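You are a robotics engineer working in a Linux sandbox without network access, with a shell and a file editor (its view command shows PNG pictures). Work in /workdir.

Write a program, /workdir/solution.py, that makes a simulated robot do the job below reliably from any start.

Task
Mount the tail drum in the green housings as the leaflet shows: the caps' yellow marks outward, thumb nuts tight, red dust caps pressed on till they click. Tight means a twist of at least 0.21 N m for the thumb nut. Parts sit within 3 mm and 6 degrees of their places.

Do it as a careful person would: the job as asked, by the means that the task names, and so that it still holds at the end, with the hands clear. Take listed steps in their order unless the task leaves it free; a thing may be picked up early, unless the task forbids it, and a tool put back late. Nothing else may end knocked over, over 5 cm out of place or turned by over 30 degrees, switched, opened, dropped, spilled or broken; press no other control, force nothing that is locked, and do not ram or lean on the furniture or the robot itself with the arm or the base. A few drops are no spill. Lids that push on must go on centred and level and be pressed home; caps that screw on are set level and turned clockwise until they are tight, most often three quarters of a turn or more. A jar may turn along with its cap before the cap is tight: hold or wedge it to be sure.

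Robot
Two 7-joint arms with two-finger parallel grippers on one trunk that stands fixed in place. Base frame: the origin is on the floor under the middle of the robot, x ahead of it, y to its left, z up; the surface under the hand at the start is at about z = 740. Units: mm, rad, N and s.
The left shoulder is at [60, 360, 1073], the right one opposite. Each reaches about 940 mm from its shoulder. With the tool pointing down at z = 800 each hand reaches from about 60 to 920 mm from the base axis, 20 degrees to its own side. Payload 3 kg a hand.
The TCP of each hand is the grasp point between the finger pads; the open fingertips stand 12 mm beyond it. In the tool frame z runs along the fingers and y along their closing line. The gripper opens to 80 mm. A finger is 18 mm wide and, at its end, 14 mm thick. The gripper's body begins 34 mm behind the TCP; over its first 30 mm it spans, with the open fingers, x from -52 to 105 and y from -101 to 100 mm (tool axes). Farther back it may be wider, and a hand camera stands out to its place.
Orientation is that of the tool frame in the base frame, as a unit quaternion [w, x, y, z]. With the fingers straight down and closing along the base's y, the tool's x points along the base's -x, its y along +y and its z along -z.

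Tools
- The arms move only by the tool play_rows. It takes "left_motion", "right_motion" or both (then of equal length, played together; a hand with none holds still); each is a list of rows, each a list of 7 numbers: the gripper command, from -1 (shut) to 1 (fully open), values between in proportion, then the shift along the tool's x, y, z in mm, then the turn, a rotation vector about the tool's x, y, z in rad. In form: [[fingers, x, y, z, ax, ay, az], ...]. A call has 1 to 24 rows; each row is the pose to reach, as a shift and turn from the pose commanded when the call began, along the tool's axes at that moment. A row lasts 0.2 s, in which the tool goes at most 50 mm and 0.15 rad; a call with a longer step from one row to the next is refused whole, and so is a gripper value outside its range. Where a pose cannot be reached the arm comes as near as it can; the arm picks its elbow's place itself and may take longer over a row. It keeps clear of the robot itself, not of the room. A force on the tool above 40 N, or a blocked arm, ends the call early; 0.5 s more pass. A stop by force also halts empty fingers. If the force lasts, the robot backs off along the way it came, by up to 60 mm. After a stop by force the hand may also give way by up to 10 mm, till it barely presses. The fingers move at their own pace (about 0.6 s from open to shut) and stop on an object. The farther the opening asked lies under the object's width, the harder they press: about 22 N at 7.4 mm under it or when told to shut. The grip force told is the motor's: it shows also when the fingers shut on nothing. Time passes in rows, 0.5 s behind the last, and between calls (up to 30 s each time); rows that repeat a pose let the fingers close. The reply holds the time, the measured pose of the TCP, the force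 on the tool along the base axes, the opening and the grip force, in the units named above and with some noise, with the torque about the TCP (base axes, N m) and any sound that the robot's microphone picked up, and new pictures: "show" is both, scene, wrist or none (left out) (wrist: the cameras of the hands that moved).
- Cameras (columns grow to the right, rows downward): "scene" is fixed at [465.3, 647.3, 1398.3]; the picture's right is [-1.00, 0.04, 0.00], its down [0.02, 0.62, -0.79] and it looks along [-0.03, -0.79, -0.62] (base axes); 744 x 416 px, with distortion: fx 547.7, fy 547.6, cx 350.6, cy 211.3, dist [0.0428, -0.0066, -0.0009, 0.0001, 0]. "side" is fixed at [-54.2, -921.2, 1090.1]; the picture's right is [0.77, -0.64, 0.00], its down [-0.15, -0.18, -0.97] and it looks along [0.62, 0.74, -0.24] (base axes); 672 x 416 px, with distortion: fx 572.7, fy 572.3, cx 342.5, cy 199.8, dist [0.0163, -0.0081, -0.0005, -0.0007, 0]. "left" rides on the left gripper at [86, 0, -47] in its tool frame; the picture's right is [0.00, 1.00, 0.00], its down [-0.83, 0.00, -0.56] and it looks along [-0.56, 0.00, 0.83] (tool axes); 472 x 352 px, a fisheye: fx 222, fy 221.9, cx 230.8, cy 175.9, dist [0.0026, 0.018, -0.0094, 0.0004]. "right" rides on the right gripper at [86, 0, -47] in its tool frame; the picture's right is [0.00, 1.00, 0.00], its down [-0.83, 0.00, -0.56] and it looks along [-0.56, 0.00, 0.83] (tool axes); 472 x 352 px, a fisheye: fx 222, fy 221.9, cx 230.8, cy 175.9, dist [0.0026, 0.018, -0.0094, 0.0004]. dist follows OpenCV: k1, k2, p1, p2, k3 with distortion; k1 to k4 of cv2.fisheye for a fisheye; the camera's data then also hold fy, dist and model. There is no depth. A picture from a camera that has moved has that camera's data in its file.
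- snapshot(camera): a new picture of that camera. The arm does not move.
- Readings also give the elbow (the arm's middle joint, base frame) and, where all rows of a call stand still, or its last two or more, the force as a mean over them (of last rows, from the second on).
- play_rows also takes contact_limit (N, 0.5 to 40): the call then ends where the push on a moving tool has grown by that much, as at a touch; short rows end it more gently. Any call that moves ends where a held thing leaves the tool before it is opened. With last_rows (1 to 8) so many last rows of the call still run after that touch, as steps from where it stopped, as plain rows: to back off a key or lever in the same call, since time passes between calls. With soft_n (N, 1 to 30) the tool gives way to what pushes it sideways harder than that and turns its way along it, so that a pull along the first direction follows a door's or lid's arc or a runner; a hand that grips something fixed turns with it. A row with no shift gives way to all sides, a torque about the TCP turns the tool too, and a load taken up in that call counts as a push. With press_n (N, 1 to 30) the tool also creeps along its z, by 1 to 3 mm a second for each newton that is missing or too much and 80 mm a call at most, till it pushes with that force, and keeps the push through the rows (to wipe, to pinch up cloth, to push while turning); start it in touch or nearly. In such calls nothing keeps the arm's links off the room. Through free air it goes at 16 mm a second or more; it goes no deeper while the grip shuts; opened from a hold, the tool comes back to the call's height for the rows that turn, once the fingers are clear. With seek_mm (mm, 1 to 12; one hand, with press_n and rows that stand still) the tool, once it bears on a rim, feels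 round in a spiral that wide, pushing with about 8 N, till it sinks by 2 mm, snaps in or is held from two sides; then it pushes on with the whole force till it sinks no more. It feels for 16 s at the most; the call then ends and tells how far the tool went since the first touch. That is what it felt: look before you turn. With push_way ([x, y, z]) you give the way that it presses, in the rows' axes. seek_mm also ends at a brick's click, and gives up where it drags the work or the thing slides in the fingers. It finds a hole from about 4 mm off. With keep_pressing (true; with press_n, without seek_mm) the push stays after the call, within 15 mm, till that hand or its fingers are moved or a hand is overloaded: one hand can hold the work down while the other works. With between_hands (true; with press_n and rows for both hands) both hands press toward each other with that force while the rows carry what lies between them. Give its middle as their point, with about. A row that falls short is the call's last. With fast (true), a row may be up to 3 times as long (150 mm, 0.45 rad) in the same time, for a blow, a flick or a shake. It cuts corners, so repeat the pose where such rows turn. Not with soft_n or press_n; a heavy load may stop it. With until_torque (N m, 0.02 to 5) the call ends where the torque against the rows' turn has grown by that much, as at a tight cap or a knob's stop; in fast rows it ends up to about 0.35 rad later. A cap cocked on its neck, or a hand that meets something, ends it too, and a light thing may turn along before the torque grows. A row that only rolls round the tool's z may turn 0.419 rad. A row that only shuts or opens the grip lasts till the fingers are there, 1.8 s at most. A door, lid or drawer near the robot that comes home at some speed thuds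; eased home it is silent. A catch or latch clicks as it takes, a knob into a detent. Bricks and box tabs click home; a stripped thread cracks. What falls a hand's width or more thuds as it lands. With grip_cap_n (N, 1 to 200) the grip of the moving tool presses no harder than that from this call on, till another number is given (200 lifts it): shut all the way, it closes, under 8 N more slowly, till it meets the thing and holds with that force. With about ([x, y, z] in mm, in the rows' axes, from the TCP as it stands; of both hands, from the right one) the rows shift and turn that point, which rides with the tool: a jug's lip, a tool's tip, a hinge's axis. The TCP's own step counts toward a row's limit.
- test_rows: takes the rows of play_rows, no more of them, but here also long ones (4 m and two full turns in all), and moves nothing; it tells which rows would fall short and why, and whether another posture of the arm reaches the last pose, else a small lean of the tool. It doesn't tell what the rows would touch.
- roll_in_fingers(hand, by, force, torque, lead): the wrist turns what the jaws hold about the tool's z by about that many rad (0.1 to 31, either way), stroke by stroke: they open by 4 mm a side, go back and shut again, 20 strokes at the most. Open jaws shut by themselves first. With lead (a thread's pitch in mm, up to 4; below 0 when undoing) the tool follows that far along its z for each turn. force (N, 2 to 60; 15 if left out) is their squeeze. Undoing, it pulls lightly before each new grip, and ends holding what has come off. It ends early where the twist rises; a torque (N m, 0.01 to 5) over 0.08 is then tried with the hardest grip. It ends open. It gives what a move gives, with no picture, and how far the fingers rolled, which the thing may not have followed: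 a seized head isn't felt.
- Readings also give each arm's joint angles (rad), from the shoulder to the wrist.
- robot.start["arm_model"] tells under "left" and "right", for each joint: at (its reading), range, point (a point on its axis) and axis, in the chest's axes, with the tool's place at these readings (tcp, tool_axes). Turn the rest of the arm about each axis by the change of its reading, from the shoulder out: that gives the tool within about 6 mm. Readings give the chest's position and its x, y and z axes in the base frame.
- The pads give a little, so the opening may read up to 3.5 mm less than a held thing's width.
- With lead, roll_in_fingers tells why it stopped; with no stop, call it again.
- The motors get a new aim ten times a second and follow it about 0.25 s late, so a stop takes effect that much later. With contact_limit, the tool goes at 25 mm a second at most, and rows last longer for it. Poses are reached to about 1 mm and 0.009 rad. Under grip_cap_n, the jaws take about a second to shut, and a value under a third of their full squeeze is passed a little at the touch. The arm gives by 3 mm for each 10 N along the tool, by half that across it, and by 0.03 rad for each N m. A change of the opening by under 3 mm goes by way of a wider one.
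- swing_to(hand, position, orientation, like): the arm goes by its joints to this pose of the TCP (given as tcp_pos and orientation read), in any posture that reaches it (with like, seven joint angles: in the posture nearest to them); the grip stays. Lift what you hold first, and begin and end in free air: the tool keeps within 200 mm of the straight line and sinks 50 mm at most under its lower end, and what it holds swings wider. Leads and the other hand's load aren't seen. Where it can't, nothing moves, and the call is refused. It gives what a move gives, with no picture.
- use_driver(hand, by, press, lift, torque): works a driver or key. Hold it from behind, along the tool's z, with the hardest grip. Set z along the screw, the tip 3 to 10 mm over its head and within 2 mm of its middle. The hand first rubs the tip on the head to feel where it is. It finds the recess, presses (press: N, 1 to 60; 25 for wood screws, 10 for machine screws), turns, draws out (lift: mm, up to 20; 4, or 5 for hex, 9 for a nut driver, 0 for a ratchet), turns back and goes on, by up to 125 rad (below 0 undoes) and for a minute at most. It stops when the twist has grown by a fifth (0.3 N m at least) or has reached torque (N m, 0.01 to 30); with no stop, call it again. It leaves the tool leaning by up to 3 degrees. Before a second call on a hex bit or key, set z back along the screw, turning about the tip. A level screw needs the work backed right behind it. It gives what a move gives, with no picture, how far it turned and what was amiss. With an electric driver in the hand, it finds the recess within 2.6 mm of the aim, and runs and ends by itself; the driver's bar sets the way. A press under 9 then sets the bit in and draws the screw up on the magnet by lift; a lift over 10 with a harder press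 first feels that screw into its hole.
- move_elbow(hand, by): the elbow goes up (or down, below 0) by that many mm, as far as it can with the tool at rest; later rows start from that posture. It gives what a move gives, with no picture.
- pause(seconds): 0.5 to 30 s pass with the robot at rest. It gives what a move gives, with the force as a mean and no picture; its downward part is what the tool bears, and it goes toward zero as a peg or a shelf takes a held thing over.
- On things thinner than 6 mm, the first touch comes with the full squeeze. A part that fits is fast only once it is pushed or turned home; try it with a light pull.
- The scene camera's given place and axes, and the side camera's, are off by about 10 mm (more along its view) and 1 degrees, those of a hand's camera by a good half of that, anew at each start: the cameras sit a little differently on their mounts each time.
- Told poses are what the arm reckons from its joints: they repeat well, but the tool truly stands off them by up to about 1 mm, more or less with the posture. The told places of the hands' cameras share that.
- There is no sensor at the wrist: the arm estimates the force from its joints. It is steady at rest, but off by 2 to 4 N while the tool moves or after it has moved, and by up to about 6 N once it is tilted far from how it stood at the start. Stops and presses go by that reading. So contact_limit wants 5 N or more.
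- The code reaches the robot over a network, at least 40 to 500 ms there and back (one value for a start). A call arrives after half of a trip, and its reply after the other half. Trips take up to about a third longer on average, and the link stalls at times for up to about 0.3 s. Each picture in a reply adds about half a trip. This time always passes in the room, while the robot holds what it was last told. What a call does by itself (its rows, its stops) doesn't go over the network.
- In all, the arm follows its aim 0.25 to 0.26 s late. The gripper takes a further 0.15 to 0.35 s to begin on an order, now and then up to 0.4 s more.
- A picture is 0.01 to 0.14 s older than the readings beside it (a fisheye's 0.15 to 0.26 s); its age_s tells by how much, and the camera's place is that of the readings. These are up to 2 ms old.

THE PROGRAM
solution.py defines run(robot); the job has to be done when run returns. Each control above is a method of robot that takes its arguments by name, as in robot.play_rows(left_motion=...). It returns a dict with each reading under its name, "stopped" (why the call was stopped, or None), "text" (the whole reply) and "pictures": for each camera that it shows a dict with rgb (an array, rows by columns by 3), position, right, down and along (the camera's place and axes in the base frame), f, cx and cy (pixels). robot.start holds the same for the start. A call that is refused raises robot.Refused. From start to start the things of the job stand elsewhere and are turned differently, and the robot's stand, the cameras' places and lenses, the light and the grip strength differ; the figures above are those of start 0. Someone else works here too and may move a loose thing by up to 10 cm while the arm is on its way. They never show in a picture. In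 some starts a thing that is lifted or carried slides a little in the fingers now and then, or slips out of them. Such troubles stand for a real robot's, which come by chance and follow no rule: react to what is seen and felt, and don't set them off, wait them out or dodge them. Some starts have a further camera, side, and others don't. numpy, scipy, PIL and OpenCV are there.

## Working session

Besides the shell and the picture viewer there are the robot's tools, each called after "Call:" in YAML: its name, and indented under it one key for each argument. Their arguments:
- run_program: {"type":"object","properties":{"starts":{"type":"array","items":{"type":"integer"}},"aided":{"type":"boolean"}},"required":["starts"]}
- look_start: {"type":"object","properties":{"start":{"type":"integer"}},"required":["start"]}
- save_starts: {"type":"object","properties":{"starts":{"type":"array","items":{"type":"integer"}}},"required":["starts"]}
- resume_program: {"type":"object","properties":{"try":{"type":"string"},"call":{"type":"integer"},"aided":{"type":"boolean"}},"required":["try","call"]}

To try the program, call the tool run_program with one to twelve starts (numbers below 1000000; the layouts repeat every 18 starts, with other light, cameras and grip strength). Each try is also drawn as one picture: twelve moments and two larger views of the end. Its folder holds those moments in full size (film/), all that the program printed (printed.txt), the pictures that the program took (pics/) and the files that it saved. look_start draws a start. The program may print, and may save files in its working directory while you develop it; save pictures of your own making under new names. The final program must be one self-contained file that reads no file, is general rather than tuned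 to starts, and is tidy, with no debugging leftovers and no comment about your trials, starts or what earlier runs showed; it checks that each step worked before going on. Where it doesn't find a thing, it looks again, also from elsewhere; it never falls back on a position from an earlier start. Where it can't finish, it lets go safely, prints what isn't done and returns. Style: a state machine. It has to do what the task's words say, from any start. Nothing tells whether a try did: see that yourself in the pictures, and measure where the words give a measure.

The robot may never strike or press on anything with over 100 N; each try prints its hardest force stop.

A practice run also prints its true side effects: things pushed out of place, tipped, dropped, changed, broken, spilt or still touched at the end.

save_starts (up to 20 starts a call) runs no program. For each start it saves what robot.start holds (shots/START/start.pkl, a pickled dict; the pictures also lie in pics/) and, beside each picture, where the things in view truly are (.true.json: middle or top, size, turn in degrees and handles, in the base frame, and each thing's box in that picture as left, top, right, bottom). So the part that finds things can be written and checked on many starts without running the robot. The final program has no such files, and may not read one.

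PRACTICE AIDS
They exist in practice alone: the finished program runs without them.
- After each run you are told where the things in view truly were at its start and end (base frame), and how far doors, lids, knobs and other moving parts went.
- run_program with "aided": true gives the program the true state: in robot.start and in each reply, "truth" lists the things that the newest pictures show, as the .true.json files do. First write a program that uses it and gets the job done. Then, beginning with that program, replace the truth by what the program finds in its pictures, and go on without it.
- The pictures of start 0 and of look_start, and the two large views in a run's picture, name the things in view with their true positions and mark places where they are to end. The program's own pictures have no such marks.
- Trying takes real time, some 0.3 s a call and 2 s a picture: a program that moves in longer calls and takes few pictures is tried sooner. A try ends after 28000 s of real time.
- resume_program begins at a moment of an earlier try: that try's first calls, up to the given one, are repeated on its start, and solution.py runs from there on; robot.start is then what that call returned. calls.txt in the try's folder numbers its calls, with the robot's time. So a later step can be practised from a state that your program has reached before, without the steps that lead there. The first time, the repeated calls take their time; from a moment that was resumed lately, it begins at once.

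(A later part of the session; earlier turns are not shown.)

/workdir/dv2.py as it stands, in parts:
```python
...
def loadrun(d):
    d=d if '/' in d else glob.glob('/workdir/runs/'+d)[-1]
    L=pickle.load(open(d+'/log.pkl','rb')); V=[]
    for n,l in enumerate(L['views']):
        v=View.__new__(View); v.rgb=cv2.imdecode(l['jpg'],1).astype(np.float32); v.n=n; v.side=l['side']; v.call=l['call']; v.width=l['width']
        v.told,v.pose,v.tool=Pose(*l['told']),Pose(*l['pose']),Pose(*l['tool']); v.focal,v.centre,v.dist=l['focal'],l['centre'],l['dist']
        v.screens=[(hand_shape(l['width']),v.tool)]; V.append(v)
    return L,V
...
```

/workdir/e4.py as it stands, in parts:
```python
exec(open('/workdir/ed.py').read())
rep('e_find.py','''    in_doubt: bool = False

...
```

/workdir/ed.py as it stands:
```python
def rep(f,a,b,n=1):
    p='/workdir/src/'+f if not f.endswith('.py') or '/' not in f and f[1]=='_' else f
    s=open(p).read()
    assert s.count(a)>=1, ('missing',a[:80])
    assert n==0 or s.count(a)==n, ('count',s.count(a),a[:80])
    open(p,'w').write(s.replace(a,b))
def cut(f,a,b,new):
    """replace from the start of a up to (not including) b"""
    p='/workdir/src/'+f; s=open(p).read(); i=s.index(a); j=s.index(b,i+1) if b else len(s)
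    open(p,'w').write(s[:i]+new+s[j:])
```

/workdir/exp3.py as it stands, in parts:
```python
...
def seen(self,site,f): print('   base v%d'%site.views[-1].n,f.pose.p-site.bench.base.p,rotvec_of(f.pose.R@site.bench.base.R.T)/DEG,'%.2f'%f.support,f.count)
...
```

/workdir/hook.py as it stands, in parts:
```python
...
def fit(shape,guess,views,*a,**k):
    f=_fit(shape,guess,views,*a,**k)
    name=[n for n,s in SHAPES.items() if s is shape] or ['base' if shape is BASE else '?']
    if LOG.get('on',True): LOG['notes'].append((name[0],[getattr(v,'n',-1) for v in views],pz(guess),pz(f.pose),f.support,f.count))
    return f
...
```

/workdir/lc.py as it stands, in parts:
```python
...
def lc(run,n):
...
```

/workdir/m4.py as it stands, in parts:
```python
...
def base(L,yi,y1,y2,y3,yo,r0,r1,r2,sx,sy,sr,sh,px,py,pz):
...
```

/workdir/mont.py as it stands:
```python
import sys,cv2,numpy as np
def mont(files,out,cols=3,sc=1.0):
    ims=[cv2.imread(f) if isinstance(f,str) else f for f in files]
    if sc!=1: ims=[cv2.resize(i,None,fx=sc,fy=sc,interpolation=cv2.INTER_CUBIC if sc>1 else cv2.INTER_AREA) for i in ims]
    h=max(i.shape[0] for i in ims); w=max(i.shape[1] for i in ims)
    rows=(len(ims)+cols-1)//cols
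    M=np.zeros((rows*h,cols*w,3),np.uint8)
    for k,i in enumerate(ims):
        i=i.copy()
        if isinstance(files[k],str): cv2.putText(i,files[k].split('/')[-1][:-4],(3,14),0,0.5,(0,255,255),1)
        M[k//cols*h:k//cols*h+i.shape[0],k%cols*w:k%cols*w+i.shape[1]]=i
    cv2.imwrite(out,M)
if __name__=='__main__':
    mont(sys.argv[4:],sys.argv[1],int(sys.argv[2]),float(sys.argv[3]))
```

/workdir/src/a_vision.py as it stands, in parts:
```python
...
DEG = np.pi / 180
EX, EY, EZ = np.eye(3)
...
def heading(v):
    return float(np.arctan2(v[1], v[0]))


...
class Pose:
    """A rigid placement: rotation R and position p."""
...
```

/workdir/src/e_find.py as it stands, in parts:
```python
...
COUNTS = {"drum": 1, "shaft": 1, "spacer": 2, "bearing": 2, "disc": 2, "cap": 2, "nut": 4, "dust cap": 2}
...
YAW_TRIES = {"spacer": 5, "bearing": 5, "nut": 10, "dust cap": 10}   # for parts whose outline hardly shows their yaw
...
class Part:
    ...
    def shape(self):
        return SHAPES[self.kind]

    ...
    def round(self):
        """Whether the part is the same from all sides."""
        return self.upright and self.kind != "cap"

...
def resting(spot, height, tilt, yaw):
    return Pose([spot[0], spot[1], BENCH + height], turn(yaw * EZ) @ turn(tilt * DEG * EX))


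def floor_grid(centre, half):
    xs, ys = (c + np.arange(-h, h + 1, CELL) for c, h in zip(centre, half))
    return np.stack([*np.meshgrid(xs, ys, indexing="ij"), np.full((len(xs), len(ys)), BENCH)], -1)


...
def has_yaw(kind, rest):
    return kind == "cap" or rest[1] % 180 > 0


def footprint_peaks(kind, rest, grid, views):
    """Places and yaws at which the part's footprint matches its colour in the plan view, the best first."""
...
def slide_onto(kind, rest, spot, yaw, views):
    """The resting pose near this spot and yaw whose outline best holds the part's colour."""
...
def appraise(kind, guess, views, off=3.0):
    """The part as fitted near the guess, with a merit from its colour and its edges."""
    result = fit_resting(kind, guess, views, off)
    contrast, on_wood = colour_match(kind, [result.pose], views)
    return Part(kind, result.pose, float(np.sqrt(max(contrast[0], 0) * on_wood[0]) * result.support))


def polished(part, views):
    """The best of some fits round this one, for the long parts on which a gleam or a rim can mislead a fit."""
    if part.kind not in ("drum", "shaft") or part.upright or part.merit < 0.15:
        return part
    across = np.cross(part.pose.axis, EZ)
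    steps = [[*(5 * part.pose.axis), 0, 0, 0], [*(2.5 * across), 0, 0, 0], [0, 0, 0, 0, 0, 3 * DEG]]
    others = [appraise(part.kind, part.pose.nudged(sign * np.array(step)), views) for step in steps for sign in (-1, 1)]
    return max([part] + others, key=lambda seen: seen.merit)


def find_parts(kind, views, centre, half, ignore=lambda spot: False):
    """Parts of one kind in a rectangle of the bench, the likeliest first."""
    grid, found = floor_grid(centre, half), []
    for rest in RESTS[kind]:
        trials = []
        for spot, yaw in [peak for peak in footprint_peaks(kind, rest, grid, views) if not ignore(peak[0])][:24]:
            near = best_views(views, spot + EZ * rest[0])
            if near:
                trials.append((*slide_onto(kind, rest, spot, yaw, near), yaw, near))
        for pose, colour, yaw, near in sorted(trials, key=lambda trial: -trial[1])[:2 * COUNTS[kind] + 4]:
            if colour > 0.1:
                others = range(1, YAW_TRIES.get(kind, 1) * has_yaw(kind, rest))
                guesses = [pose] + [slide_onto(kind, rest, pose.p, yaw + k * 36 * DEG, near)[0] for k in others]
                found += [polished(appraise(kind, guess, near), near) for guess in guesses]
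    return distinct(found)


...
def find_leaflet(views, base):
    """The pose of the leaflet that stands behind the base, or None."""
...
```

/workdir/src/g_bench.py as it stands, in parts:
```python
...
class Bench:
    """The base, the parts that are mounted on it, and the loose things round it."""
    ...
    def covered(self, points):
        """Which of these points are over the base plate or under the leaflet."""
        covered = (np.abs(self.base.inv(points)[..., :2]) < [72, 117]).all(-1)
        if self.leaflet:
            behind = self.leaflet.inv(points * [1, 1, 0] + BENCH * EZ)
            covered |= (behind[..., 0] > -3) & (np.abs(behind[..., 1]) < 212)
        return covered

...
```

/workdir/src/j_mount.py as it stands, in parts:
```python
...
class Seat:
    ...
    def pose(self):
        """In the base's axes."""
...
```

```bash
cd /workdir; cat src/g_bench.py; cat src/k_job.py
```

```text
# ---------------------------------------------------------------- what lies on the bench, and how to take it

TRAY_FLOOR = 4.0
CLUTTER_HEIGHT = 60.0       # what is assumed of things on the bench that belong to other jobs
IN_SIGHT = 85.0             # the least way along the drum from its middle to the camera that watches the shaft's tip
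RINGS = ("spacer", "bearing")
# How far over a part's origin the TCP may be, the best first: across a lying part, by its faces, round an upright one.
ACROSS = {"drum": (2, 6), "shaft": (2, 6), "spacer": (1, 7), "bearing": (0, 5.5), "nut": (2,), "dust cap": (2,)}
BY_FACES = {"spacer": (4, 13), "bearing": (8, 19), "disc": (26,), "nut": (8, 13), "dust cap": (6,)}
UPRIGHT = {"drum": (20, 30), "spacer": (10,), "bearing": (0,), "disc": (0,), "cap": (28, 32), "nut": (8.5, 12), "dust cap": (6, 11)}
LEAN_BACK, LEAN_OVER = -22 * DEG, 40 * DEG      # how far a hand at the bench can lean toward its camera and away from it
# The cardboard trays look like the bench. Each runs from under its part toward the robot's left.
TRAYS = {
    "shaft": Shape().box([-26, -95, 0], [26, 210, TRAY_FLOOR]).box([-24, -66, 0], [24, -50, 30])
    .box([-24, 50, 0], [24, 66, 30]).box([-26, 125, 0], [26, 195, 30]),
    "disc": Shape().box([-28, -12, 0], [28, 122, TRAY_FLOOR]).box([-20, -9, 0], [20, 9, 32])
    .box([-20, 36, 0], [20, 58, 30]).box([-15, 90, 0], [15, 112, 24]),
}


@lru_cache
def hand_points(opening):
    """Points on the fingers and on the underside of the hand."""
    cloud = np.vstack([hand_shape(opening).cloud, CAMERA_BODY.cloud])
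    return cloud[cloud[:, 2] > -34.5][::2]


class Way(NamedTuple):
    """A way to hold a part: the tool's yaws and leans (pitch, roll, cost), the width, the TCP's heights over a point."""
    yaws: Sequence
    leans: Sequence
    width: float
    heights: Sequence
    point: Sequence = (0, 0, 0)


@dataclass
class Grasp:
    """The tool's pose for taking a part in one of its ways, and how awkward that is."""
    arm: Arm
    part: Part
    tool: Pose
    way: Way
    cost: float
    to_mount: bool

    @property
    def opening(self):
        return min(80.0, self.way.width + 2 * PLAY)


def ways_to_hold(part, to_mount):
    """The ways to take a part. One that has fallen is taken leaning, so that it can be set up by leaning the other way."""
    kind, (radius, half) = part.kind, SIZES[part.kind]
    along, opposite, all_round = heading(part.pose.axis), np.array([0, np.pi]), np.arange(0, 360, 15) * DEG
    pitches = [(pitch * DEG, 0, 2 * abs(pitch) * DEG) for pitch in (0, -22, -12, 12, 22)]
    rolls = [(0, roll * DEG, 2 * abs(roll) * DEG) for roll in (-20, -10, 10, 20)]
    leans = pitches[:1] if to_mount else pitches
    if part.fallen and to_mount:
        return
    if part.round:
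        yield Way(all_round, [(LEAN_BACK / 2, 0, 0), (0, 0, 1)] if part.fallen else leans, 2 * radius, UPRIGHT[kind])
    elif part.fallen:
        for yaw, pitch, end in ((along + np.pi, LEAN_BACK, 1), (along, LEAN_OVER, -1)):
            if kind == "cap":
                yield Way([yaw], [(pitch, 0, abs(pitch))], NIPPLE_WIDTH, (6,), (NIPPLE_TOP + 5.5) * EZ)
                yield Way(along + np.pi / 2 + opposite, [(0, 0, 5)], FLANGE, (6,), (34 * end, 0, FLANGE / 2))
            else:
                yield Way([yaw], [(pitch, 0, abs(pitch)), (0, 0, 4)], 2 * radius, ACROSS[kind])
                yield Way([yaw + np.pi / 2], [(0, 0, 5)], 2 * half, BY_FACES[kind])
    elif kind == "cap":
        yield Way(heading(part.pose.R[:, 0]) + opposite, leans, 2 * half, UPRIGHT[kind])
    else:
        if kind in ACROSS:
            yield Way(along + opposite, leans + rolls, 2 * radius, ACROSS[kind])
        if kind == "disc" or (kind in BY_FACES and not to_mount):
            yield Way(along + np.pi / 2 + opposite, pitches, 2 * half, BY_FACES[kind])


def holds(part, to_mount):
    """Tool poses for a part, each with its way and a small cost; only some hold it as it has to be mounted."""
    floor = min(part.pose(part.shape.cloud)[:, 2].min(), BENCH + TRAY_FLOOR)
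    for way in ways_to_hold(part, to_mount):
        for yaw, height, (pitch, roll, cost) in itertools.product(way.yaws, way.heights, way.leans):
            R = down(yaw, pitch, roll)
            tool = Pose(part.pose(way.point) - height * (R if part.kind == "disc" else down(yaw, 0, roll))[:, 2], R)
            dip = max(floor, BENCH) + 2.5 - tool(hand_points(way.width + 2 * PLAY))[:, 2].min()
            if dip <= 0 or not roll:
                lifted = max(dip - 8, 0) * (not part.fallen)
                yield tool.shifted(max(dip, 0) * EZ), way, cost + 0.15 * (height - way.heights[0]) + lifted


class Bench:
    """The base, the parts that are mounted on it, and the loose things round it."""

    def __init__(self, base):
        self.base = base
        self.mounted = set()        # the seats that are filled
        self.loose, self.trays, self.views, self.leaflet, self.clutter = [], [], [], None, None
        self.first_views, self.first_parts = [], []
        self.failed = []            # arms and tool poses with which a part could not be taken

    def level_base(self):
        self.base = Pose([*self.base.p[:2], BENCH + AXIS_HEIGHT], turn(heading(self.base.R[:, 0]) * EZ))

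    def lying(self, kind):
        return [part for part in self.loose if part.kind == kind]

    def on_seats(self, but=None):
        return [(SHAPES[seat.kind], self.base @ seat.pose) for seat in self.mounted if seat != but]

    def covered(self, points):
        """Which of these points are over the base plate or under the leaflet."""
        covered = (np.abs(self.base.inv(points)[..., :2]) < [72, 117]).all(-1)
        if self.leaflet:
            behind = self.leaflet.inv(points * [1, 1, 0] + BENCH * EZ)
            covered |= (behind[..., 0] > -3) & (np.abs(behind[..., 1]) < 212)
        return covered

    def is_decoy(self, part):
        """Whether this likeness of a part was there at the first look without being one of the kit."""
        views = best_views(self.first_views, part.pose.p)
        if not views or any(norm(part.pose.p - pose.p) < 40 for pose in self.first_parts):
            return False
        return appraise(part.kind, part.pose, views).merit > 0.55 * part.merit

    def candidates(self, kind, views, centre, half):
        return [part for part in find_parts(kind, views, centre, half, self.covered) if part.merit > 0.12
                and self.covered(part.pose(part.shape.core)).mean() < 0.3 and not self.is_decoy(part)]

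    def take_stock(self, views, wanted):
        """Finds loose parts anew; wanted tells the kinds, and how many of each there should be.

        An earlier sighting counts half, for a part that these views happen to miss.
        """
        self.views = (list(views) + self.views)[:8]
        others = [part for part in self.loose if part.kind not in wanted]
        earlier = [Part(part.kind, part.pose, min(part.merit, 0.6) / 2) for part in self.loose if part.kind in wanted]
        found = distinct(others + earlier + [part for kind in wanted if wanted[kind] > 0 for part in
                                             self.candidates(kind, views, self.base.p[:2] - [20, 0], (335, 500))])
        found = [part for kind in wanted for part in [part for part in found if part.kind == kind][:wanted[kind]]]
        for part in found:
            self.note_tray(part)
        found = [self.settled(part, views) for part in found]
        for part in found:
            part.in_doubt = part.fallen or bool(self.loose) and all(norm(part.pose.p - old.pose.p) > 4 for old in self.loose)
        if not self.first_views and len(found) == sum(COUNTS.values()):
            self.first_views, self.first_parts = self.views, [part.pose for part in found]
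        self.loose = others + found
        self.note_clutter()

    def settled(self, part, views):
        """The part as it fits best on the bench or, if it is close to one, on a tray's floor."""
        foot, near = part.pose.p * [1, 1, 0] + BENCH * EZ, best_views(views, part.pose.p)
        if not near or part.kind in ("drum", *TRAYS) or all(tray.gap(place.inv(foot)) > 15 for tray, place in self.trays):
            return part
        ray = near[0].pose.p - part.pose.p
        raised = appraise(part.kind, part.pose.shifted(TRAY_FLOOR * ray / ray[2]), near)
        return raised if raised.merit > part.merit else part

    def remember(self, views):
        """Keeps the latest close views beside those of the survey."""
        self.views = self.views[:8] + (self.views[8:] + views)[-6:]

    def find_again(self, part, views):
        """The part as found within a hand's breadth of where it was, or None."""
        self.remember(views)
        others = [other for other in self.loose if other is not part]
        found = [self.settled(seen, views) for seen in self.candidates(part.kind, views, part.pose.p[:2], (150, 150))
                 if all(norm(seen.pose.p - other.pose.p) > 10 for other in others)]
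        best = max(found + [appraise(part.kind, part.pose, views)], key=lambda seen: seen.merit)
        return best if best.merit > 0.2 else None

    def note_tray(self, part):
        if part.kind in TRAYS and part.pose.p[2] > BENCH + 25 and not part.upright:
            leftward = heading(part.pose.axis * np.sign(part.pose.axis[1]))
            place = Pose([*part.pose.p[:2], BENCH], turn((leftward - np.pi / 2) * EZ))
            self.trays = [tray for tray in self.trays if norm(tray[1].p - place.p) > 30] + [(TRAYS[part.kind], place)]

    def note_clutter(self):
        """Maps what else stands on the bench: the places amid the wood behind which no picture shows any."""
        grid = floor_grid(self.base.p[:2], (330, 690))[::2, ::2] + 45 * EZ
        free = np.max([sample(view.bare_wood, view.project(grid)) for view in self.views], 0) > 0.5
        patches = ndimage.label(free)[0]
        top = ndimage.binary_closing(patches == np.bincount(patches[free], minlength=1).argmax(), np.ones((15, 15)))
        spots = grid[ndimage.binary_opening(top & ~free)]
        if self.leaflet:
            spots = spots[LEAFLET.gap(self.leaflet.inv(spots)) > 90]
        self.clutter = None
        self.clutter = cKDTree(spots[self.room(spots) > 42, :2])

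    def room(self, points, but=()):
        """How far each point is from the nearest known thing, up to 60 mm."""
        gaps = np.full(len(points), 60.0)
        if self.clutter is not None:
            beside = self.clutter.query(points[:, :2], distance_upper_bound=70)[0] - 8
            gaps = np.minimum(gaps, np.maximum(beside, points[:, 2] - BENCH - CLUTTER_HEIGHT))
        loose = [(part.shape, part.pose) for part in self.loose if part not in but]
        fixed = [(BASE, self.base)] + [(LEAFLET, self.leaflet)] * bool(self.leaflet)
        for shape, pose in fixed + self.on_seats() + self.trays + loose:
            local = pose.inv(points)
            near = ((local > shape.bounds[0] - 60) & (local < shape.bounds[1] + 60)).all(1)
            gaps[near] = np.minimum(gaps[near], shape.gap(local[near]))
        return gaps

    def misses(self, arm, tool):
        """A cost for the failed tries that had this hand about where this tool pose has it."""
        return sum(2.5 * (other.near(tool, 20, 8) + other.near(tool, 20, 35)) for who, other in self.failed if who is arm)

    def hemmed_in(self, grasp):
        """Whether the hand has no room at a part that has fallen, or that has been missed twice."""
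        hand = hand_points(grasp.opening)
        room = min(self.room(grasp.tool(hand - back * EZ), [grasp.part]).min() for back in (0, HOVER / 2, HOVER))
        missed = sum(norm(tool.p - grasp.part.pose.p) < 55 for _, tool in self.failed)
        return room < 3 if missed >= 2 else grasp.part.fallen and room < -3

    def way_out(self, part):
        """The level direction in which there is the most bare bench beside a part."""
        def bare(way):
            spots = part.pose.p * [1, 1, 0] + BENCH * EZ + np.outer([20, 40, 60], way)
            return self.room(spots + 8 * EZ, [part]).sum() + 40 * plan_view(self.views, spots, ["wood"]).sum()
        return max(FAN, key=bare)

    def awkwardness(self, arm, tool, opening, but=()):
        """Zero for a tool pose with room and reach to spare, above 5 where the hand would touch something."""
        strain = arm.strain(tool)
        return strain if np.isinf(strain) else strain + max(0, 6 - self.room(tool(hand_points(opening)), but).min())

    def grasps(self, parts, arms, to_mount=True, gone=()):
        """All the ways for these arms to take one of these parts, the best first, as if some things were gone."""
        grasps = [Grasp(arm, part, *hold, to_mount) for part in parts for arm in arms for hold in holds(part, to_mount)]
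        for grasp in grasps:
            if grasp.part.kind == "drum" and to_mount:
                grasp.tool @= Pose(max(0, IN_SIGHT - (grasp.arm.mount @ grasp.arm.camera_error).p[0]) * EX)
            grasp.cost += (self.awkwardness(grasp.arm, grasp.tool, grasp.opening, [grasp.part, *gone])
                           + self.misses(grasp.arm, grasp.tool) + 0.7 * arms.index(grasp.arm))
        return sorted((grasp for grasp in grasps if np.isfinite(grasp.cost)), key=lambda grasp: grasp.cost)

    def free_spots(self, radius, arms):
        """Places of bare bench for a thing of this radius that all these arms reach, the best for the last arm first."""
        spots = floor_grid(self.base.p[:2] - [50, 0], (210, 400))[::4, ::4].reshape(-1, 3)
        spots = spots[[all(250 < arm.stretch(Pose(spot + 20 * EZ, DOWN)) < 680 and arm.sign * spot[1] > -260 for arm in arms)
                       for spot in spots]]
        ring = np.array([level(angle) * (radius + out) for angle in np.arange(12) * 30 * DEG for out in (-10, 10, 25)])
        wood = plan_view(self.views, spots[:, None] + ring, ["wood"])[0].mean(1)
        score = (np.minimum(self.room(spots + 2 * EZ) - radius, 30) + 0.4 * self.room(spots + 70 * EZ)
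                 + 60 * wood - 0.05 * np.abs(spots[:, 1] - self.base.p[1] - 240 * arms[-1].sign))
        return spots[np.argsort(-score)]


# ---------------------------------------------------------------- the job

SIDES = (1, -1)
NUTS = [Seat("nut", side, stud) for side in SIDES for stud in (-1, 1)]
TRIES_PER_STEP, TRIES_IN_ALL = 5, 24


class State(Enum):
    SURVEY = "finding the base and the parts"
    DRUM = "taking up the drum"
    SHAFT = "putting the shaft through the drum"
    RINGS = "putting on the spacers and bearings"
    SEAT = "setting the drum into the housings"
    DISCS = "fitting the end discs"
    CAPS = "fitting the caps"
    NUTS = "fitting and tightening the thumb nuts"
    DUST_CAPS = "pressing on the dust caps"
    INSPECT = "the last look at the work"
    CHECK = "looking whether a part sits on its seat"
    RECOVER = "looking round again"
    FINISH = "letting go and clearing the hands"
    END = "nothing"


class Job:
    """The state machine: each state does one piece of work, checks it, and names the next state."""

    def __init__(self, robot):
        self.hands = Hands(robot)
        self.stack = Stack(self.hands)
        self.tight, self.inspected, self.troubles = set(), False, []
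        self.unchecked = None       # the seat that was last worked on, until it has had a look
        self.states = {
            State.SURVEY: self.survey, State.DRUM: self.take_drum, State.SHAFT: self.insert_shaft,
            State.RINGS: self.thread_ring, State.SEAT: self.seat_drum, State.DISCS: self.fit_disc,
            State.CAPS: self.fit_cap, State.NUTS: self.fit_nut, State.DUST_CAPS: self.fit_dust_cap,
            State.INSPECT: self.inspect, State.CHECK: self.check,
            State.RECOVER: self.recover, State.FINISH: self.finish,
        }

    def run(self):
        state = State.SURVEY
        while state is not State.END:
            try:
                state = self.states[state]() or self.due()
            except Trouble as trouble:
                print(f"While {state.value}: {trouble}.")
                state = self.after_trouble(state)

    def after_trouble(self, state):
        self.troubles.append(self.progress())
        if state is State.FINISH:
            return State.END
        if self.troubles.count(self.troubles[-1]) > TRIES_PER_STEP or len(self.troubles) > TRIES_IN_ALL:
            return State.FINISH
        return State.RECOVER if self.hands.bench else State.SURVEY

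    # ---- what is done and what is left

    def progress(self):
        """A count that changes with each piece of work that is done."""
        bench = self.hands.bench
        if bench and bench.mounted:
            return len(ON_DRUM) + len(bench.mounted) + len(self.tight)
        return bool(bench) + (self.stack.shaft is not None) + len(self.stack.rings)

    def empty_seats(self, kind):
        return [Seat(kind, side) for side in SIDES if Seat(kind, side) not in self.hands.bench.mounted]

    def next_seat(self, kind):
        """The next empty seat of this kind; it gets a look afterwards, whatever becomes of its part."""
        self.unchecked = self.empty_seats(kind)[0]
        return self.unchecked

    def left_to_do(self):
        """The states whose work is not done, in the leaflet's order."""
        bench, stack = self.hands.bench, self.stack
        if bench is None:
            return [state for state in State if state not in (State.CHECK, State.RECOVER, State.FINISH, State.END)]
        loose = Seat("shaft") not in bench.mounted
        open_work = {
            State.CHECK: self.unchecked,
            State.DRUM: loose and not stack.holder.bears_drum,
            State.SHAFT: loose and stack.shaft is None,
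            State.RINGS: loose and len(stack.rings) < 4,
            State.SEAT: Seat("drum") not in bench.mounted,
            State.DISCS: self.empty_seats("disc"),
            State.CAPS: self.empty_seats("cap"),
            State.NUTS: len(self.tight) < len(NUTS),
            State.DUST_CAPS: self.empty_seats("dust cap"),
            State.INSPECT: not self.inspected,
        }
        return [state for state, is_open in open_work.items() if is_open]

    def due(self):
        return (self.left_to_do() + [State.FINISH])[0]

    def still_loose(self):
        """How many parts of each kind should lie on the bench."""
        used = [seat.kind for seat in self.hands.bench.mounted] + [arm.held.kind for arm in self.hands.arms if arm.held]
        if "shaft" not in used:
            used += [kind for kind, _ in self.stack.rings] + ["shaft"] * (self.stack.shaft is not None)
        return {kind: count - used.count(kind) for kind, count in COUNTS.items()}

    def arms_for(self, seat):
        """The arms that can work at this seat with ease, that of its own side first."""
        arms = sorted(self.hands.arms, key=lambda arm: -arm.sign * seat.side)
        tool = Pose(self.hands.bench.base(seat.pose.p) + 20 * EZ, DOWN)
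        return arms[:1] + [arm for arm in arms[1:] if arm.stretch(tool) < FULL_STRETCH - 35]

    # ---- the states

    def survey(self):
        base = self.hands.locate_base()
        self.hands.calibrate(base)
        self.hands.bench = Bench(base)
        self.hands.look_round(self.hands.arms, COUNTS)

    def take_drum(self):
        hands, stack = self.hands, self.stack
        for kind in ("shaft", *RINGS):
            if len(hands.bench.lying(kind)) < self.still_loose()[kind]:
                raise Trouble(f"a {kind} is not in sight")
            for part in hands.bench.lying(kind):
                hands.bring_near(part, stack.feeder, gone=hands.bench.lying("drum") + hands.bench.lying("shaft"))
        hands.fetch("drum", [stack.holder])
        stack.settle()
        stack.present()

    def insert_shaft(self):
        self.hands.fetch("shaft", [self.stack.feeder])
        self.stack.insert_shaft()

    def thread_ring(self):
        stack = self.stack
        kind, end = next(place for place in RING_ORDER if place not in stack.rings)
        stack.set_shaft()
        self.hands.fetch(kind, [stack.feeder], lambda part: end == FAR or not part.upright)
        stack.thread(end)

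    def seat_drum(self):
        self.unchecked = Seat("drum")
        if self.stack.holder.bears_drum:
            seat_drum(self.hands, self.stack)

    def fit_disc(self):
        """The first disc then backs its bearing while the second bearing is pushed in."""
        seat = self.next_seat("disc")
        arms = self.arms_for(seat)
        for arm in [arm for arm in arms if not arm.held][:1]:
            push_bearing(self.hands, arm, seat.side)
        mount_disc(self.hands, self.hands.fetch("disc", arms), seat)

    def fit_cap(self):
        seat = self.next_seat("cap")
        mount_cap(self.hands, self.hands.fetch("cap", self.arms_for(seat)), seat)

    def fit_nut(self):
        seat = next(seat for seat in NUTS if seat not in self.tight)
        arm = self.arms_for(seat)[0]
        if seat not in self.hands.bench.mounted:
            arm = self.hands.fetch("nut", self.arms_for(seat))
            start_nut(self.hands, arm, seat)
        twist = tighten_nut(self.hands, arm, seat)
        cinch_nut(self.hands, arm, seat)
        if twist < TIGHT:
            print(f"The fingers slip on the {seat} at about {twist:.2f} N m; it is as tight as they can turn it.")
        self.tight.add(seat)

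    def fit_dust_cap(self):
        seat = self.next_seat("dust cap")
        mount_dust_cap(self.hands, self.hands.fetch("dust cap", self.arms_for(seat)), seat)

    def inspect(self):
        """Looks over each housing; what is not on its seat becomes open work again."""
        mounted = self.hands.bench.mounted
        for side in SIDES:
            arm = self.arms_for(Seat("cap", side))[0]
            site = Site(self.hands, arm, Seat("cap", side).pose, [-side * np.pi / 2])
            arm.set_opening(80)
            for seat in [seat for seat in mounted if seat.side == side and seat.kind in ("nut", "dust cap")]:
                if not site.shows_seated(seat, 100, [1, 1, 2, 2, 2, 0.01]):
                    mounted.remove(seat)
                    self.tight.discard(seat)
                    raise Trouble(f"the {seat} is not seen on its seat")
        self.inspected = True

    def check(self):
        """Notes a part as mounted if it is seen on its seat."""
        hands, seat = self.hands, self.unchecked
        arm = min(self.arms_for(seat), key=lambda arm: norm(arm.pose.p - hands.bench.base.p))
        seated = not any(arm.held for arm in hands.arms) and is_seated(hands, arm, seat)
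        self.unchecked = None
        if not seated:
            raise Trouble(f"the {seat} is not seen on its seat as the leaflet shows it")
        hands.bench.mounted |= {seat, *ON_DRUM}

    def recover(self):
        """Lifts the hands clear and looks anew at the last seat, for the base and for the parts that are left."""
        hands, stack = self.hands, self.stack
        hands.stand_clear()
        if self.unchecked:
            with suppress(Trouble):
                self.check()
            hands.stand_clear()
        if stack.holder.bears_drum:
            wanted = {kind: count for kind, count in self.still_loose().items() if kind in ("shaft", *RINGS)}
            hands.look_round([stack.feeder], wanted, len(self.troubles))
        else:
            self.stack = Stack(hands)
            hands.look_round(hands.arms, self.still_loose(), len(self.troubles))

    def finish(self):
        left = self.left_to_do()
        print("Not done: " + "; ".join(state.value for state in left) + "." if left else "The tail drum is mounted.")
        self.hands.stand_clear()
        for arm in reversed(self.hands.arms):
            if arm.held:
                self.hands.put_down(arm, arm)
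            arm.travel(arm.home)
        return State.END


def run(robot):
    Job(robot).run()
```

```bash
cd /workdir; python t8.py; cat lc.py; cat dv.py; cat dv2.py
```

```text
059_start80 true [ 414. -109.  768.] -1 merit 0.49 sup 0.59 [19, 21, 24, 22] [ 414.63 -109.99  767.9 ]
     (28, 90) [ 414. -109.] 0 peak 0.49 slid [ 412.2 -110.2] -2 0.34 [ 411.04 -110.38] pol 0.34
     (28, 90) [414. -31.] 0 peak 0.16 slid [411.9 -38.5] 0 0.20 [414.91 -41.71] pol 0.21
     (8, 90) [504. -19.] 7 peak 0.08 slid [498. -22.] -1 0.23 [498.81 -21.55] pol 0.24
     (8, 90) [501. -70.] 0 peak 0.26 slid [498.  -68.2] 0 0.26 [499.01 -67.26] pol 0.26
027_start40 true [625. 191. 740.] 31 merit 0.52 sup 0.71 [22, 20, 24, 18] [623.92 189.55 739.94]
     (0, 0) [622. 188.] 30 peak 0.52 slid [626.5 188. ] 38 0.35 [626.04 186.38] pol 0.35
     (0, 0) [535. 161.] 0 peak 0.01 slid [541.6 158.6] 12 0.03 [540.45 158.68] pol 0.03
     (16, 90) [631. 176.] 210 peak 0.32 slid [633.4 178.4] -150 0.31 [630.79 178.52] pol 0.31
     (16, 90) [619. 197.] 30 peak 0.29 slid [619.  198.5] 32 0.29 [620.38 196.21] pol 0.29
027_start40 true [ 585. -391.  740.] -99 merit 0.58 sup 0.69 [23, 25, 21, 19] [ 582.69 -392.73  740.03]
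     (0, 0) [ 579. -391.] 82 peak 0.58 slid [ 586.5 -391.6] 80 0.58 [ 582.79 -392.78] pol 0.58
     (0, 0) [ 582. -301.] 90 peak 0.04 slid [ 584.4 -308.5] 98 0.07 [ 583.68 -310.6 ] pol 0.07
     (16, 90) [ 570. -391.] 82 peak 0.37 slid [ 569.1 -388.9] 80 0.37 [ 569.31 -389.69] pol 0.37
     (16, 90) [ 591. -394.] 262 peak 0.27 slid [ 594.  -393.1] -99 0.26 [ 591.02 -393.57] pol 0.26
046_start54 true [602. 172. 740.] 7 merit 0.63 sup 0.78 [20, 22, 18, 21] [602.21 171.66 739.97]
     (0, 0) [599. 169.] 7 peak 0.63 slid [604.1 168.1] 2 0.63 [602.26 171.61] pol 0.63
     (0, 0) [512. 160.] 0 peak 0.08 slid [517.1 157. ] 16 0.09 [519.38 158.85] pol 0.09
     (16, 90) [605. 157.] 188 peak 0.35 slid [605.6 157. ] -173 0.35 [604.52 158.29] pol 0.35
     (16, 90) [602. 181.] 7 peak 0.32 slid [602. 181.] 7 0.32 [601.45 180.11] pol 0.32
046_start54 true [ 700. -442.  740.] 76 merit 0.57 sup 0.77 [23, 21, 25, 22] [ 700.9  -441.81  739.99]
     (0, 0) [ 700. -442.] 75 peak 0.57 slid [ 706.  -440.5] 81 0.57 [ 701.02 -441.77] pol 0.57
     (0, 0) [ 694. -532.] 90 peak 0.05 slid [ 691.6 -526.9] 78 0.05 [ 691.33 -523.04] pol 0.05
     (16, 90) [ 718. -445.] 255 peak 0.24 slid [ 717.4 -442. ] -99 0.26 [ 717.36 -444.25] pol 0.26
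     (16, 90) [ 697. -439.] 75 peak 0.22 slid [ 692.8 -440.5] 81 0.29 [ 689.08 -440.03] pol 0.29
046_start56 true [675. 283. 740.] 83 merit 0.55 sup 0.73 [22, 20, 24, 18] [675.23 283.18 739.92]
     (0, 0) [675. 283.] 82 peak 0.55 slid [679.2 281.2] 74 0.35 [678.09 282.9 ] pol 0.35
     (0, 0) [669. 193.] 90 peak 0.03 slid [676.5 198.1] 82 0.05 [675.92 201.01] pol 0.05
     (16, 90) [690. 280.] 262 peak 0.27 slid [690.  277.6] -98 0.26 [688.51 279.61] pol 0.26
     (16, 90) [669. 286.] 82 peak 0.28 slid [667.8 284.8] 82 0.28 [667.85 284.11] pol 0.28
046_start56 true [ 741. -217.  740.] -128 merit 0.65 sup 0.75 [23, 21, 25, 22] [ 741.96 -214.26  740.1 ]
     (0, 0) [ 738. -211.] 52 peak 0.57 slid [ 745.5 -216.1] 52 0.65 [ 742.11 -214.21] pol 0.65
     (0, 0) [ 762. -127.] 90 peak 0.04 slid [ 763.5 -134.5] 90 0.07 [ 764.6  -136.08] pol 0.07
     (16, 90) [ 750. -220.] 232 peak 0.29 slid [ 750.  -220.6] -128 0.29 [ 748.31 -218.78] pol 0.29
     (16, 90) [ 732. -205.] 52 peak 0.44 slid [ 729.9 -206.8] 52 0.45 [ 730.49 -205.38] pol 0.45
# load a checkpoint offline: J=lc('024_start3',14)
from dv import *; load(globals()); exec(open('/workdir/dv2.py').read())
import sys as _s
_src=open('/workdir/hook.py').read()
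exec(_src[_src.index('def named'):_src.index('_run=globals')])
class _R:
    start=pickle.load(open('/workdir/shots/0/start.pkl','rb')); Refused=Exception
LOG={'robot':_R()}
def lc(run,n):
    import types
    m=types.ModuleType('x')
    d=named(); d['reply',]=LOG['robot'].start
    class U(pickle.Unpickler):
        def persistent_load(s,k): return d[k]
        def find_class(s,mod,name): return globals()[name] if name in globals() and mod not in('numpy','builtins') and not mod.startswith('numpy') else super().find_class(mod,name)
    return U(open(f'/workdir/runs/{run}/ck_{n}.pkl','rb')).load()
# dev helpers
import pickle,sys,time,glob
def load(g,upto='z'):
    for f in sorted(glob.glob('/workdir/src/*.py')):
        if f.split('/')[-1][0]<=upto: exec(compile(open(f).read(),f,'exec'),g)
    g['np'].set_printoptions(precision=2,suppress=True,linewidth=170)
from mont import mont
def R_of(q): return Rotation.from_quat([q[1],q[2],q[3],q[0]]).as_matrix()
def overlay(view,items,zoom=None,size=420,gam=0.8):
    """items: (shape,pose); zoom: (centre3d, half mm)"""
    im=(255*(view.rgb/255)**gam).astype(np.uint8)[:,:,::-1]
    if zoom is not None:
        c=view.project(zoom[0]); h=zoom[1]*222/norm(np.array(zoom[0])-view.pose.p); s=size/(2*h); o=c-h; W=H=size
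    else: s=size/352; o=np.zeros(2); W,H=int(472*s),size
    im=cv2.warpAffine(im,np.array([[s,0,-o[0]*s],[0,s,-o[1]*s]]),(W,H),flags=cv2.INTER_CUBIC)
    for k,(sh,po) in enumerate(items):
        P,_=shown_edges(sh,po,view)
        for q in (view.project(P)-o)*s: cv2.circle(im,(int(q[0]*8),int(q[1]*8)),7,[(255,255,0),(255,0,255),(0,255,0),(0,0,255)][k%4],-1,cv2.LINE_AA,3)
    return im
def views0():
    sys.path.insert(0,'/workdir')
    V,_=pickle.load(open('/workdir/v/views0.pkl','rb')); out=[]
    for v in V:
        w=View(v.pic); w.pose=Pose(v.p,v.R); out.append(w)
    return out
def shapefit(make,p0,guess,views,spread,axes=np.eye(3),step=0.2,rounds=4):
    """fit shape parameters together with the pose (dev)"""
    p=np.array(p0,float); pose=guess
    for r in range(rounds):
        pose=fit(make(*p),pose if r else guess,views,spread,axes).pose
        sh=make(*p); J=[];O=[];T=[]
        from scipy.spatial import cKDTree
        for v in views:
            P,Tn=shown_edges(sh,pose,v)
            if len(P)<8: continue
            n,o,s=seek_edges(v,P,Tn,2.5); px=v.project(P); cols=[]
            for k in range(len(p)):
                q=p.copy(); q[k]+=0.02; P2,_=shown_edges(make(*q),pose,v)
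                d,i=cKDTree(P2).query(P); cols.append(np.where(d<0.1,((v.project(P2[i])-px)*n).sum(1)/0.02,0))
            pull=np.stack([((v.project(P+0.1*e)-px)*n).sum(1) for e in np.eye(3)],1)*10
            J.append(np.hstack([np.array(cols).T,pull@axes,np.cross(P-pose.p,pull)@axes*DEG])); O.append(o); T.append(np.tanh(s/.06)**2)
        J=np.vstack(J);O=np.concatenate(O);T=np.concatenate(T); x=np.zeros(J.shape[1])
        pr=np.diag(np.concatenate([np.full(len(p),.3),10/np.array(spread,float)**2]))
        for _ in range(5):
            w=T/(1+((O-J@x)/.8)**2)**2; x=np.linalg.solve(J.T*w@J+pr,J.T*w@O)
        p+=x[:len(p)]
    f=fit(make(*p),pose,views,spread,axes)
    return p,f
def loadrun(d):
    d=d if '/' in d else glob.glob('/workdir/runs/'+d)[-1]
    L=pickle.load(open(d+'/log.pkl','rb')); V=[]
    for n,l in enumerate(L['views']):
        v=View.__new__(View); v.rgb=cv2.imdecode(l['jpg'],1).astype(np.float32); v.n=n; v.side=l['side']; v.call=l['call']; v.width=l['width']
        v.told,v.pose,v.tool=Pose(*l['told']),Pose(*l['pose']),Pose(*l['tool']); v.focal,v.centre,v.dist=l['focal'],l['centre'],l['dist']
        v.screens=[(hand_shape(l['width']),v.tool)]; V.append(v)
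    return L,V
def shape_of(n): return BASE if n=='base' else SHAPES.get(n)
def show(d,idx,cols=3,size=460,zoom=None):
    L,V=loadrun(d); ims=[]
    for i in idx:
        i%=len(V)
        N=[n for n in L['notes'] if i in n[1] and shape_of(n[0])]
        last={}
        for n in N: last[n[0],tuple((n[3][0]/15).round())]=n
        items=[(shape_of(n[0]),Pose(*n[3])) for n in last.values()]
        im=overlay(V[i],items,(items[-1][1].p,zoom) if zoom and items else None,size)
        cv2.putText(im,f'{i} {V[i].side[0]} c{V[i].call} '+' '.join('%s %.2f'%(n[0],n[4]) for n in last.values()),(3,14),0,0.45,(0,255,255),1); ims.append(im)
    mont(ims,'/workdir/v/a.png',cols)
KIND={'tail drum':'drum','drum shaft':'shaft','brass spacer':'spacer','ball bearing':'bearing','end disc':'disc','housing cap':'cap','thumb nut':'nut','dust cap':'dust cap'}
def truth_pose(t):
    k=KIND[t['name']]; c=np.array(t['centre'],float)
    if k=='cap': return Pose(c-[0,0,23],turn(EZ*(t['yaw']-90)*DEG))
    if k in('nut','dust cap') or (k=='bearing' and c[2]<756): return Pose(c)
    return Pose.along(c,level(t['yaw']*DEG))
def dataset(i,tags=('high',)):
    d=glob.glob(f'/workdir/runs/00[56]_start{i}')[0]; cal=pickle.load(open('/workdir/v/cal.pkl','rb')); V=[]
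    for l in pickle.load(open(d+'/log.pkl','rb')):
        if l['tag'] in tags:
            h=l['cam']; v=View(l['pic']); x=cal[d[9:],h]; v.pose=v.told@Pose(x[:3],turn(x[3:]/100)); v.side=h
            v.tool=Pose(l['last'][h+'_tcp_pos'],R_of(l['last'][h+'_orientation'])); v.screens=[(hand_shape(80),v.tool)]; V.append(v)
    return V,[(KIND[t['name']],truth_pose(t)) for t in pickle.load(open('/workdir/v/truth.pkl','rb'))[i]]
```

```bash
cd /workdir; cat > t9.py <<'E'
exec(open('/workdir/lc.py').read())
run='046_start54'
L,V=loadrun(run); N=[n for n in L['notes'] if n[0]=='base' and len(n[1])>2]
n=[n for n in N if min(n[1])>=17][0]; k=18 if max(n[1])<26 else 20; W=V[k:k+8]
B=Bench(Pose(*n[3])); B.leaflet=find_leaflet(W,B.base); print(B.base.p,B.leaflet.p,heading(B.leaflet.R[:,1])/DEG)
grid=floor_grid(B.base.p[:2]-[20,0],(335,500)); print(grid[0,0],grid[-1,-1])
for s,y in footprint_peaks('cap',(0,0),grid,W)[:10]: print(s,round(y/DEG),B.covered(s))
for p in find_parts('cap',W,B.base.p[:2]-[20,0],(335,500),B.covered)[:6]: print(p.pose.p,p.merit,p.tilt,B.covered(p.pose(p.shape.core)).mean())
E
python t9.py
```

```text
[ 560.57 -129.76  784.18] [ 754.21 -106.09  740.27] 79.7025722769261
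[ 205.57 -629.76  740.  ] [874.57 369.24 740.  ]
[601.57 168.24 740.  ] 7 False
[ 559.57 -203.76  740.  ] 0 True
[559.57 -56.76 740.  ] 0 True
[ 700.57 -440.76  740.  ] 75 False
[793.57 -68.76 740.  ] 60 True
[817.57 -71.76 740.  ] 112 True
[ 766.57 -242.76  740.  ] 82 True
[602.22 171.59 739.97] 0.6332395412117964 0.008890906198915815 0.0
[ 688.05 -439.68  755.92] 0.31233971790276066 90.01484200799683 0.0
```

```bash
cd /workdir; cp -r src src_bak10; cat > e.py <<'E'
exec(open('/workdir/ed.py').read())
rep('e_find.py','''                trials.append((*slide_onto(kind, rest, spot, yaw, near), yaw, near))
        for pose, colour, yaw, near in sorted(trials, key=lambda trial: -trial[1])[:2 * COUNTS[kind] + 4]:
            if colour > 0.1:
                others = range(1, YAW_TRIES.get(kind, 1) * has_yaw(kind, rest))
                guesses = [pose] + [slide_onto(kind, rest, pose.p, yaw + k * 36 * DEG, near)[0] for k in others]
                found += [polished(appraise(kind, guess, near), near) for guess in guesses]
''','''                trials.append((*slide_onto(kind, rest, spot, yaw, near), spot, yaw, near))
        for pose, colour, spot, yaw, near in sorted(trials, key=lambda trial: -trial[1])[:2 * COUNTS[kind] + 4]:
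            if colour > 0.1:
                others = range(1, YAW_TRIES.get(kind, 1) * has_yaw(kind, rest))
                guesses = [pose, resting(spot, *rest, yaw)]
                guesses += [slide_onto(kind, rest, pose.p, yaw + k * 36 * DEG, near)[0] for k in others]
                best = max((appraise(kind, guess, near) for guess in guesses), key=lambda seen: seen.merit)
                found.append(polished(best, near))
''')
rep('e_find.py','''    """The best of some fits round this one, for the long parts on which a gleam or a rim can mislead a fit."""
    if part.kind not in ("drum", "shaft") or part.upright or part.merit < 0.15:
        return part
    across = np.cross(part.pose.axis, EZ)
    steps = [[*(5 * part.pose.axis), 0, 0, 0], [*(2.5 * across), 0, 0, 0], [0, 0, 0, 0, 0, 3 * DEG]]
''','''    """The best of some fits round this one, for the long parts on which a gleam or a rim can mislead a fit."""
    if part.kind not in ("drum", "shaft", "cap") or part.round or part.merit < 0.2:
        return part
    along = part.pose.R[:, 0] if part.kind == "cap" else part.pose.axis
    steps = [[*(5 * along), 0, 0, 0], [*(2.5 * np.cross(along, EZ)), 0, 0, 0], [0, 0, 0, 0, 0, 3 * DEG]]
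''')
E
python e.py; python t9.py; (OMP_NUM_THREADS=1 python t6.py 0 > v/t6_0.txt 2>&1 & OMP_NUM_THREADS=1 python t6.py 1 > v/t6_1.txt 2>&1 &) ; sleep 60; cat v/t6_0.txt
```

```text
[ 560.57 -129.76  784.18] [ 754.21 -106.09  740.27] 79.7025722769261
[ 205.57 -629.76  740.  ] [874.57 369.24 740.  ]
[601.57 168.24 740.  ] 7 False
[ 559.57 -203.76  740.  ] 0 True
[559.57 -56.76 740.  ] 0 True
[ 700.57 -440.76  740.  ] 75 False
[793.57 -68.76 740.  ] 60 True
[817.57 -71.76 740.  ] 112 True
[ 766.57 -242.76  740.  ] 82 True
[602.19 171.62 739.98] 0.6350983055646504 0.011229708122581504 0.0
[ 700.92 -441.79  739.98] 0.5678442053794531 0.06962324494166841 0.0
start19 22s
start21 24s
```

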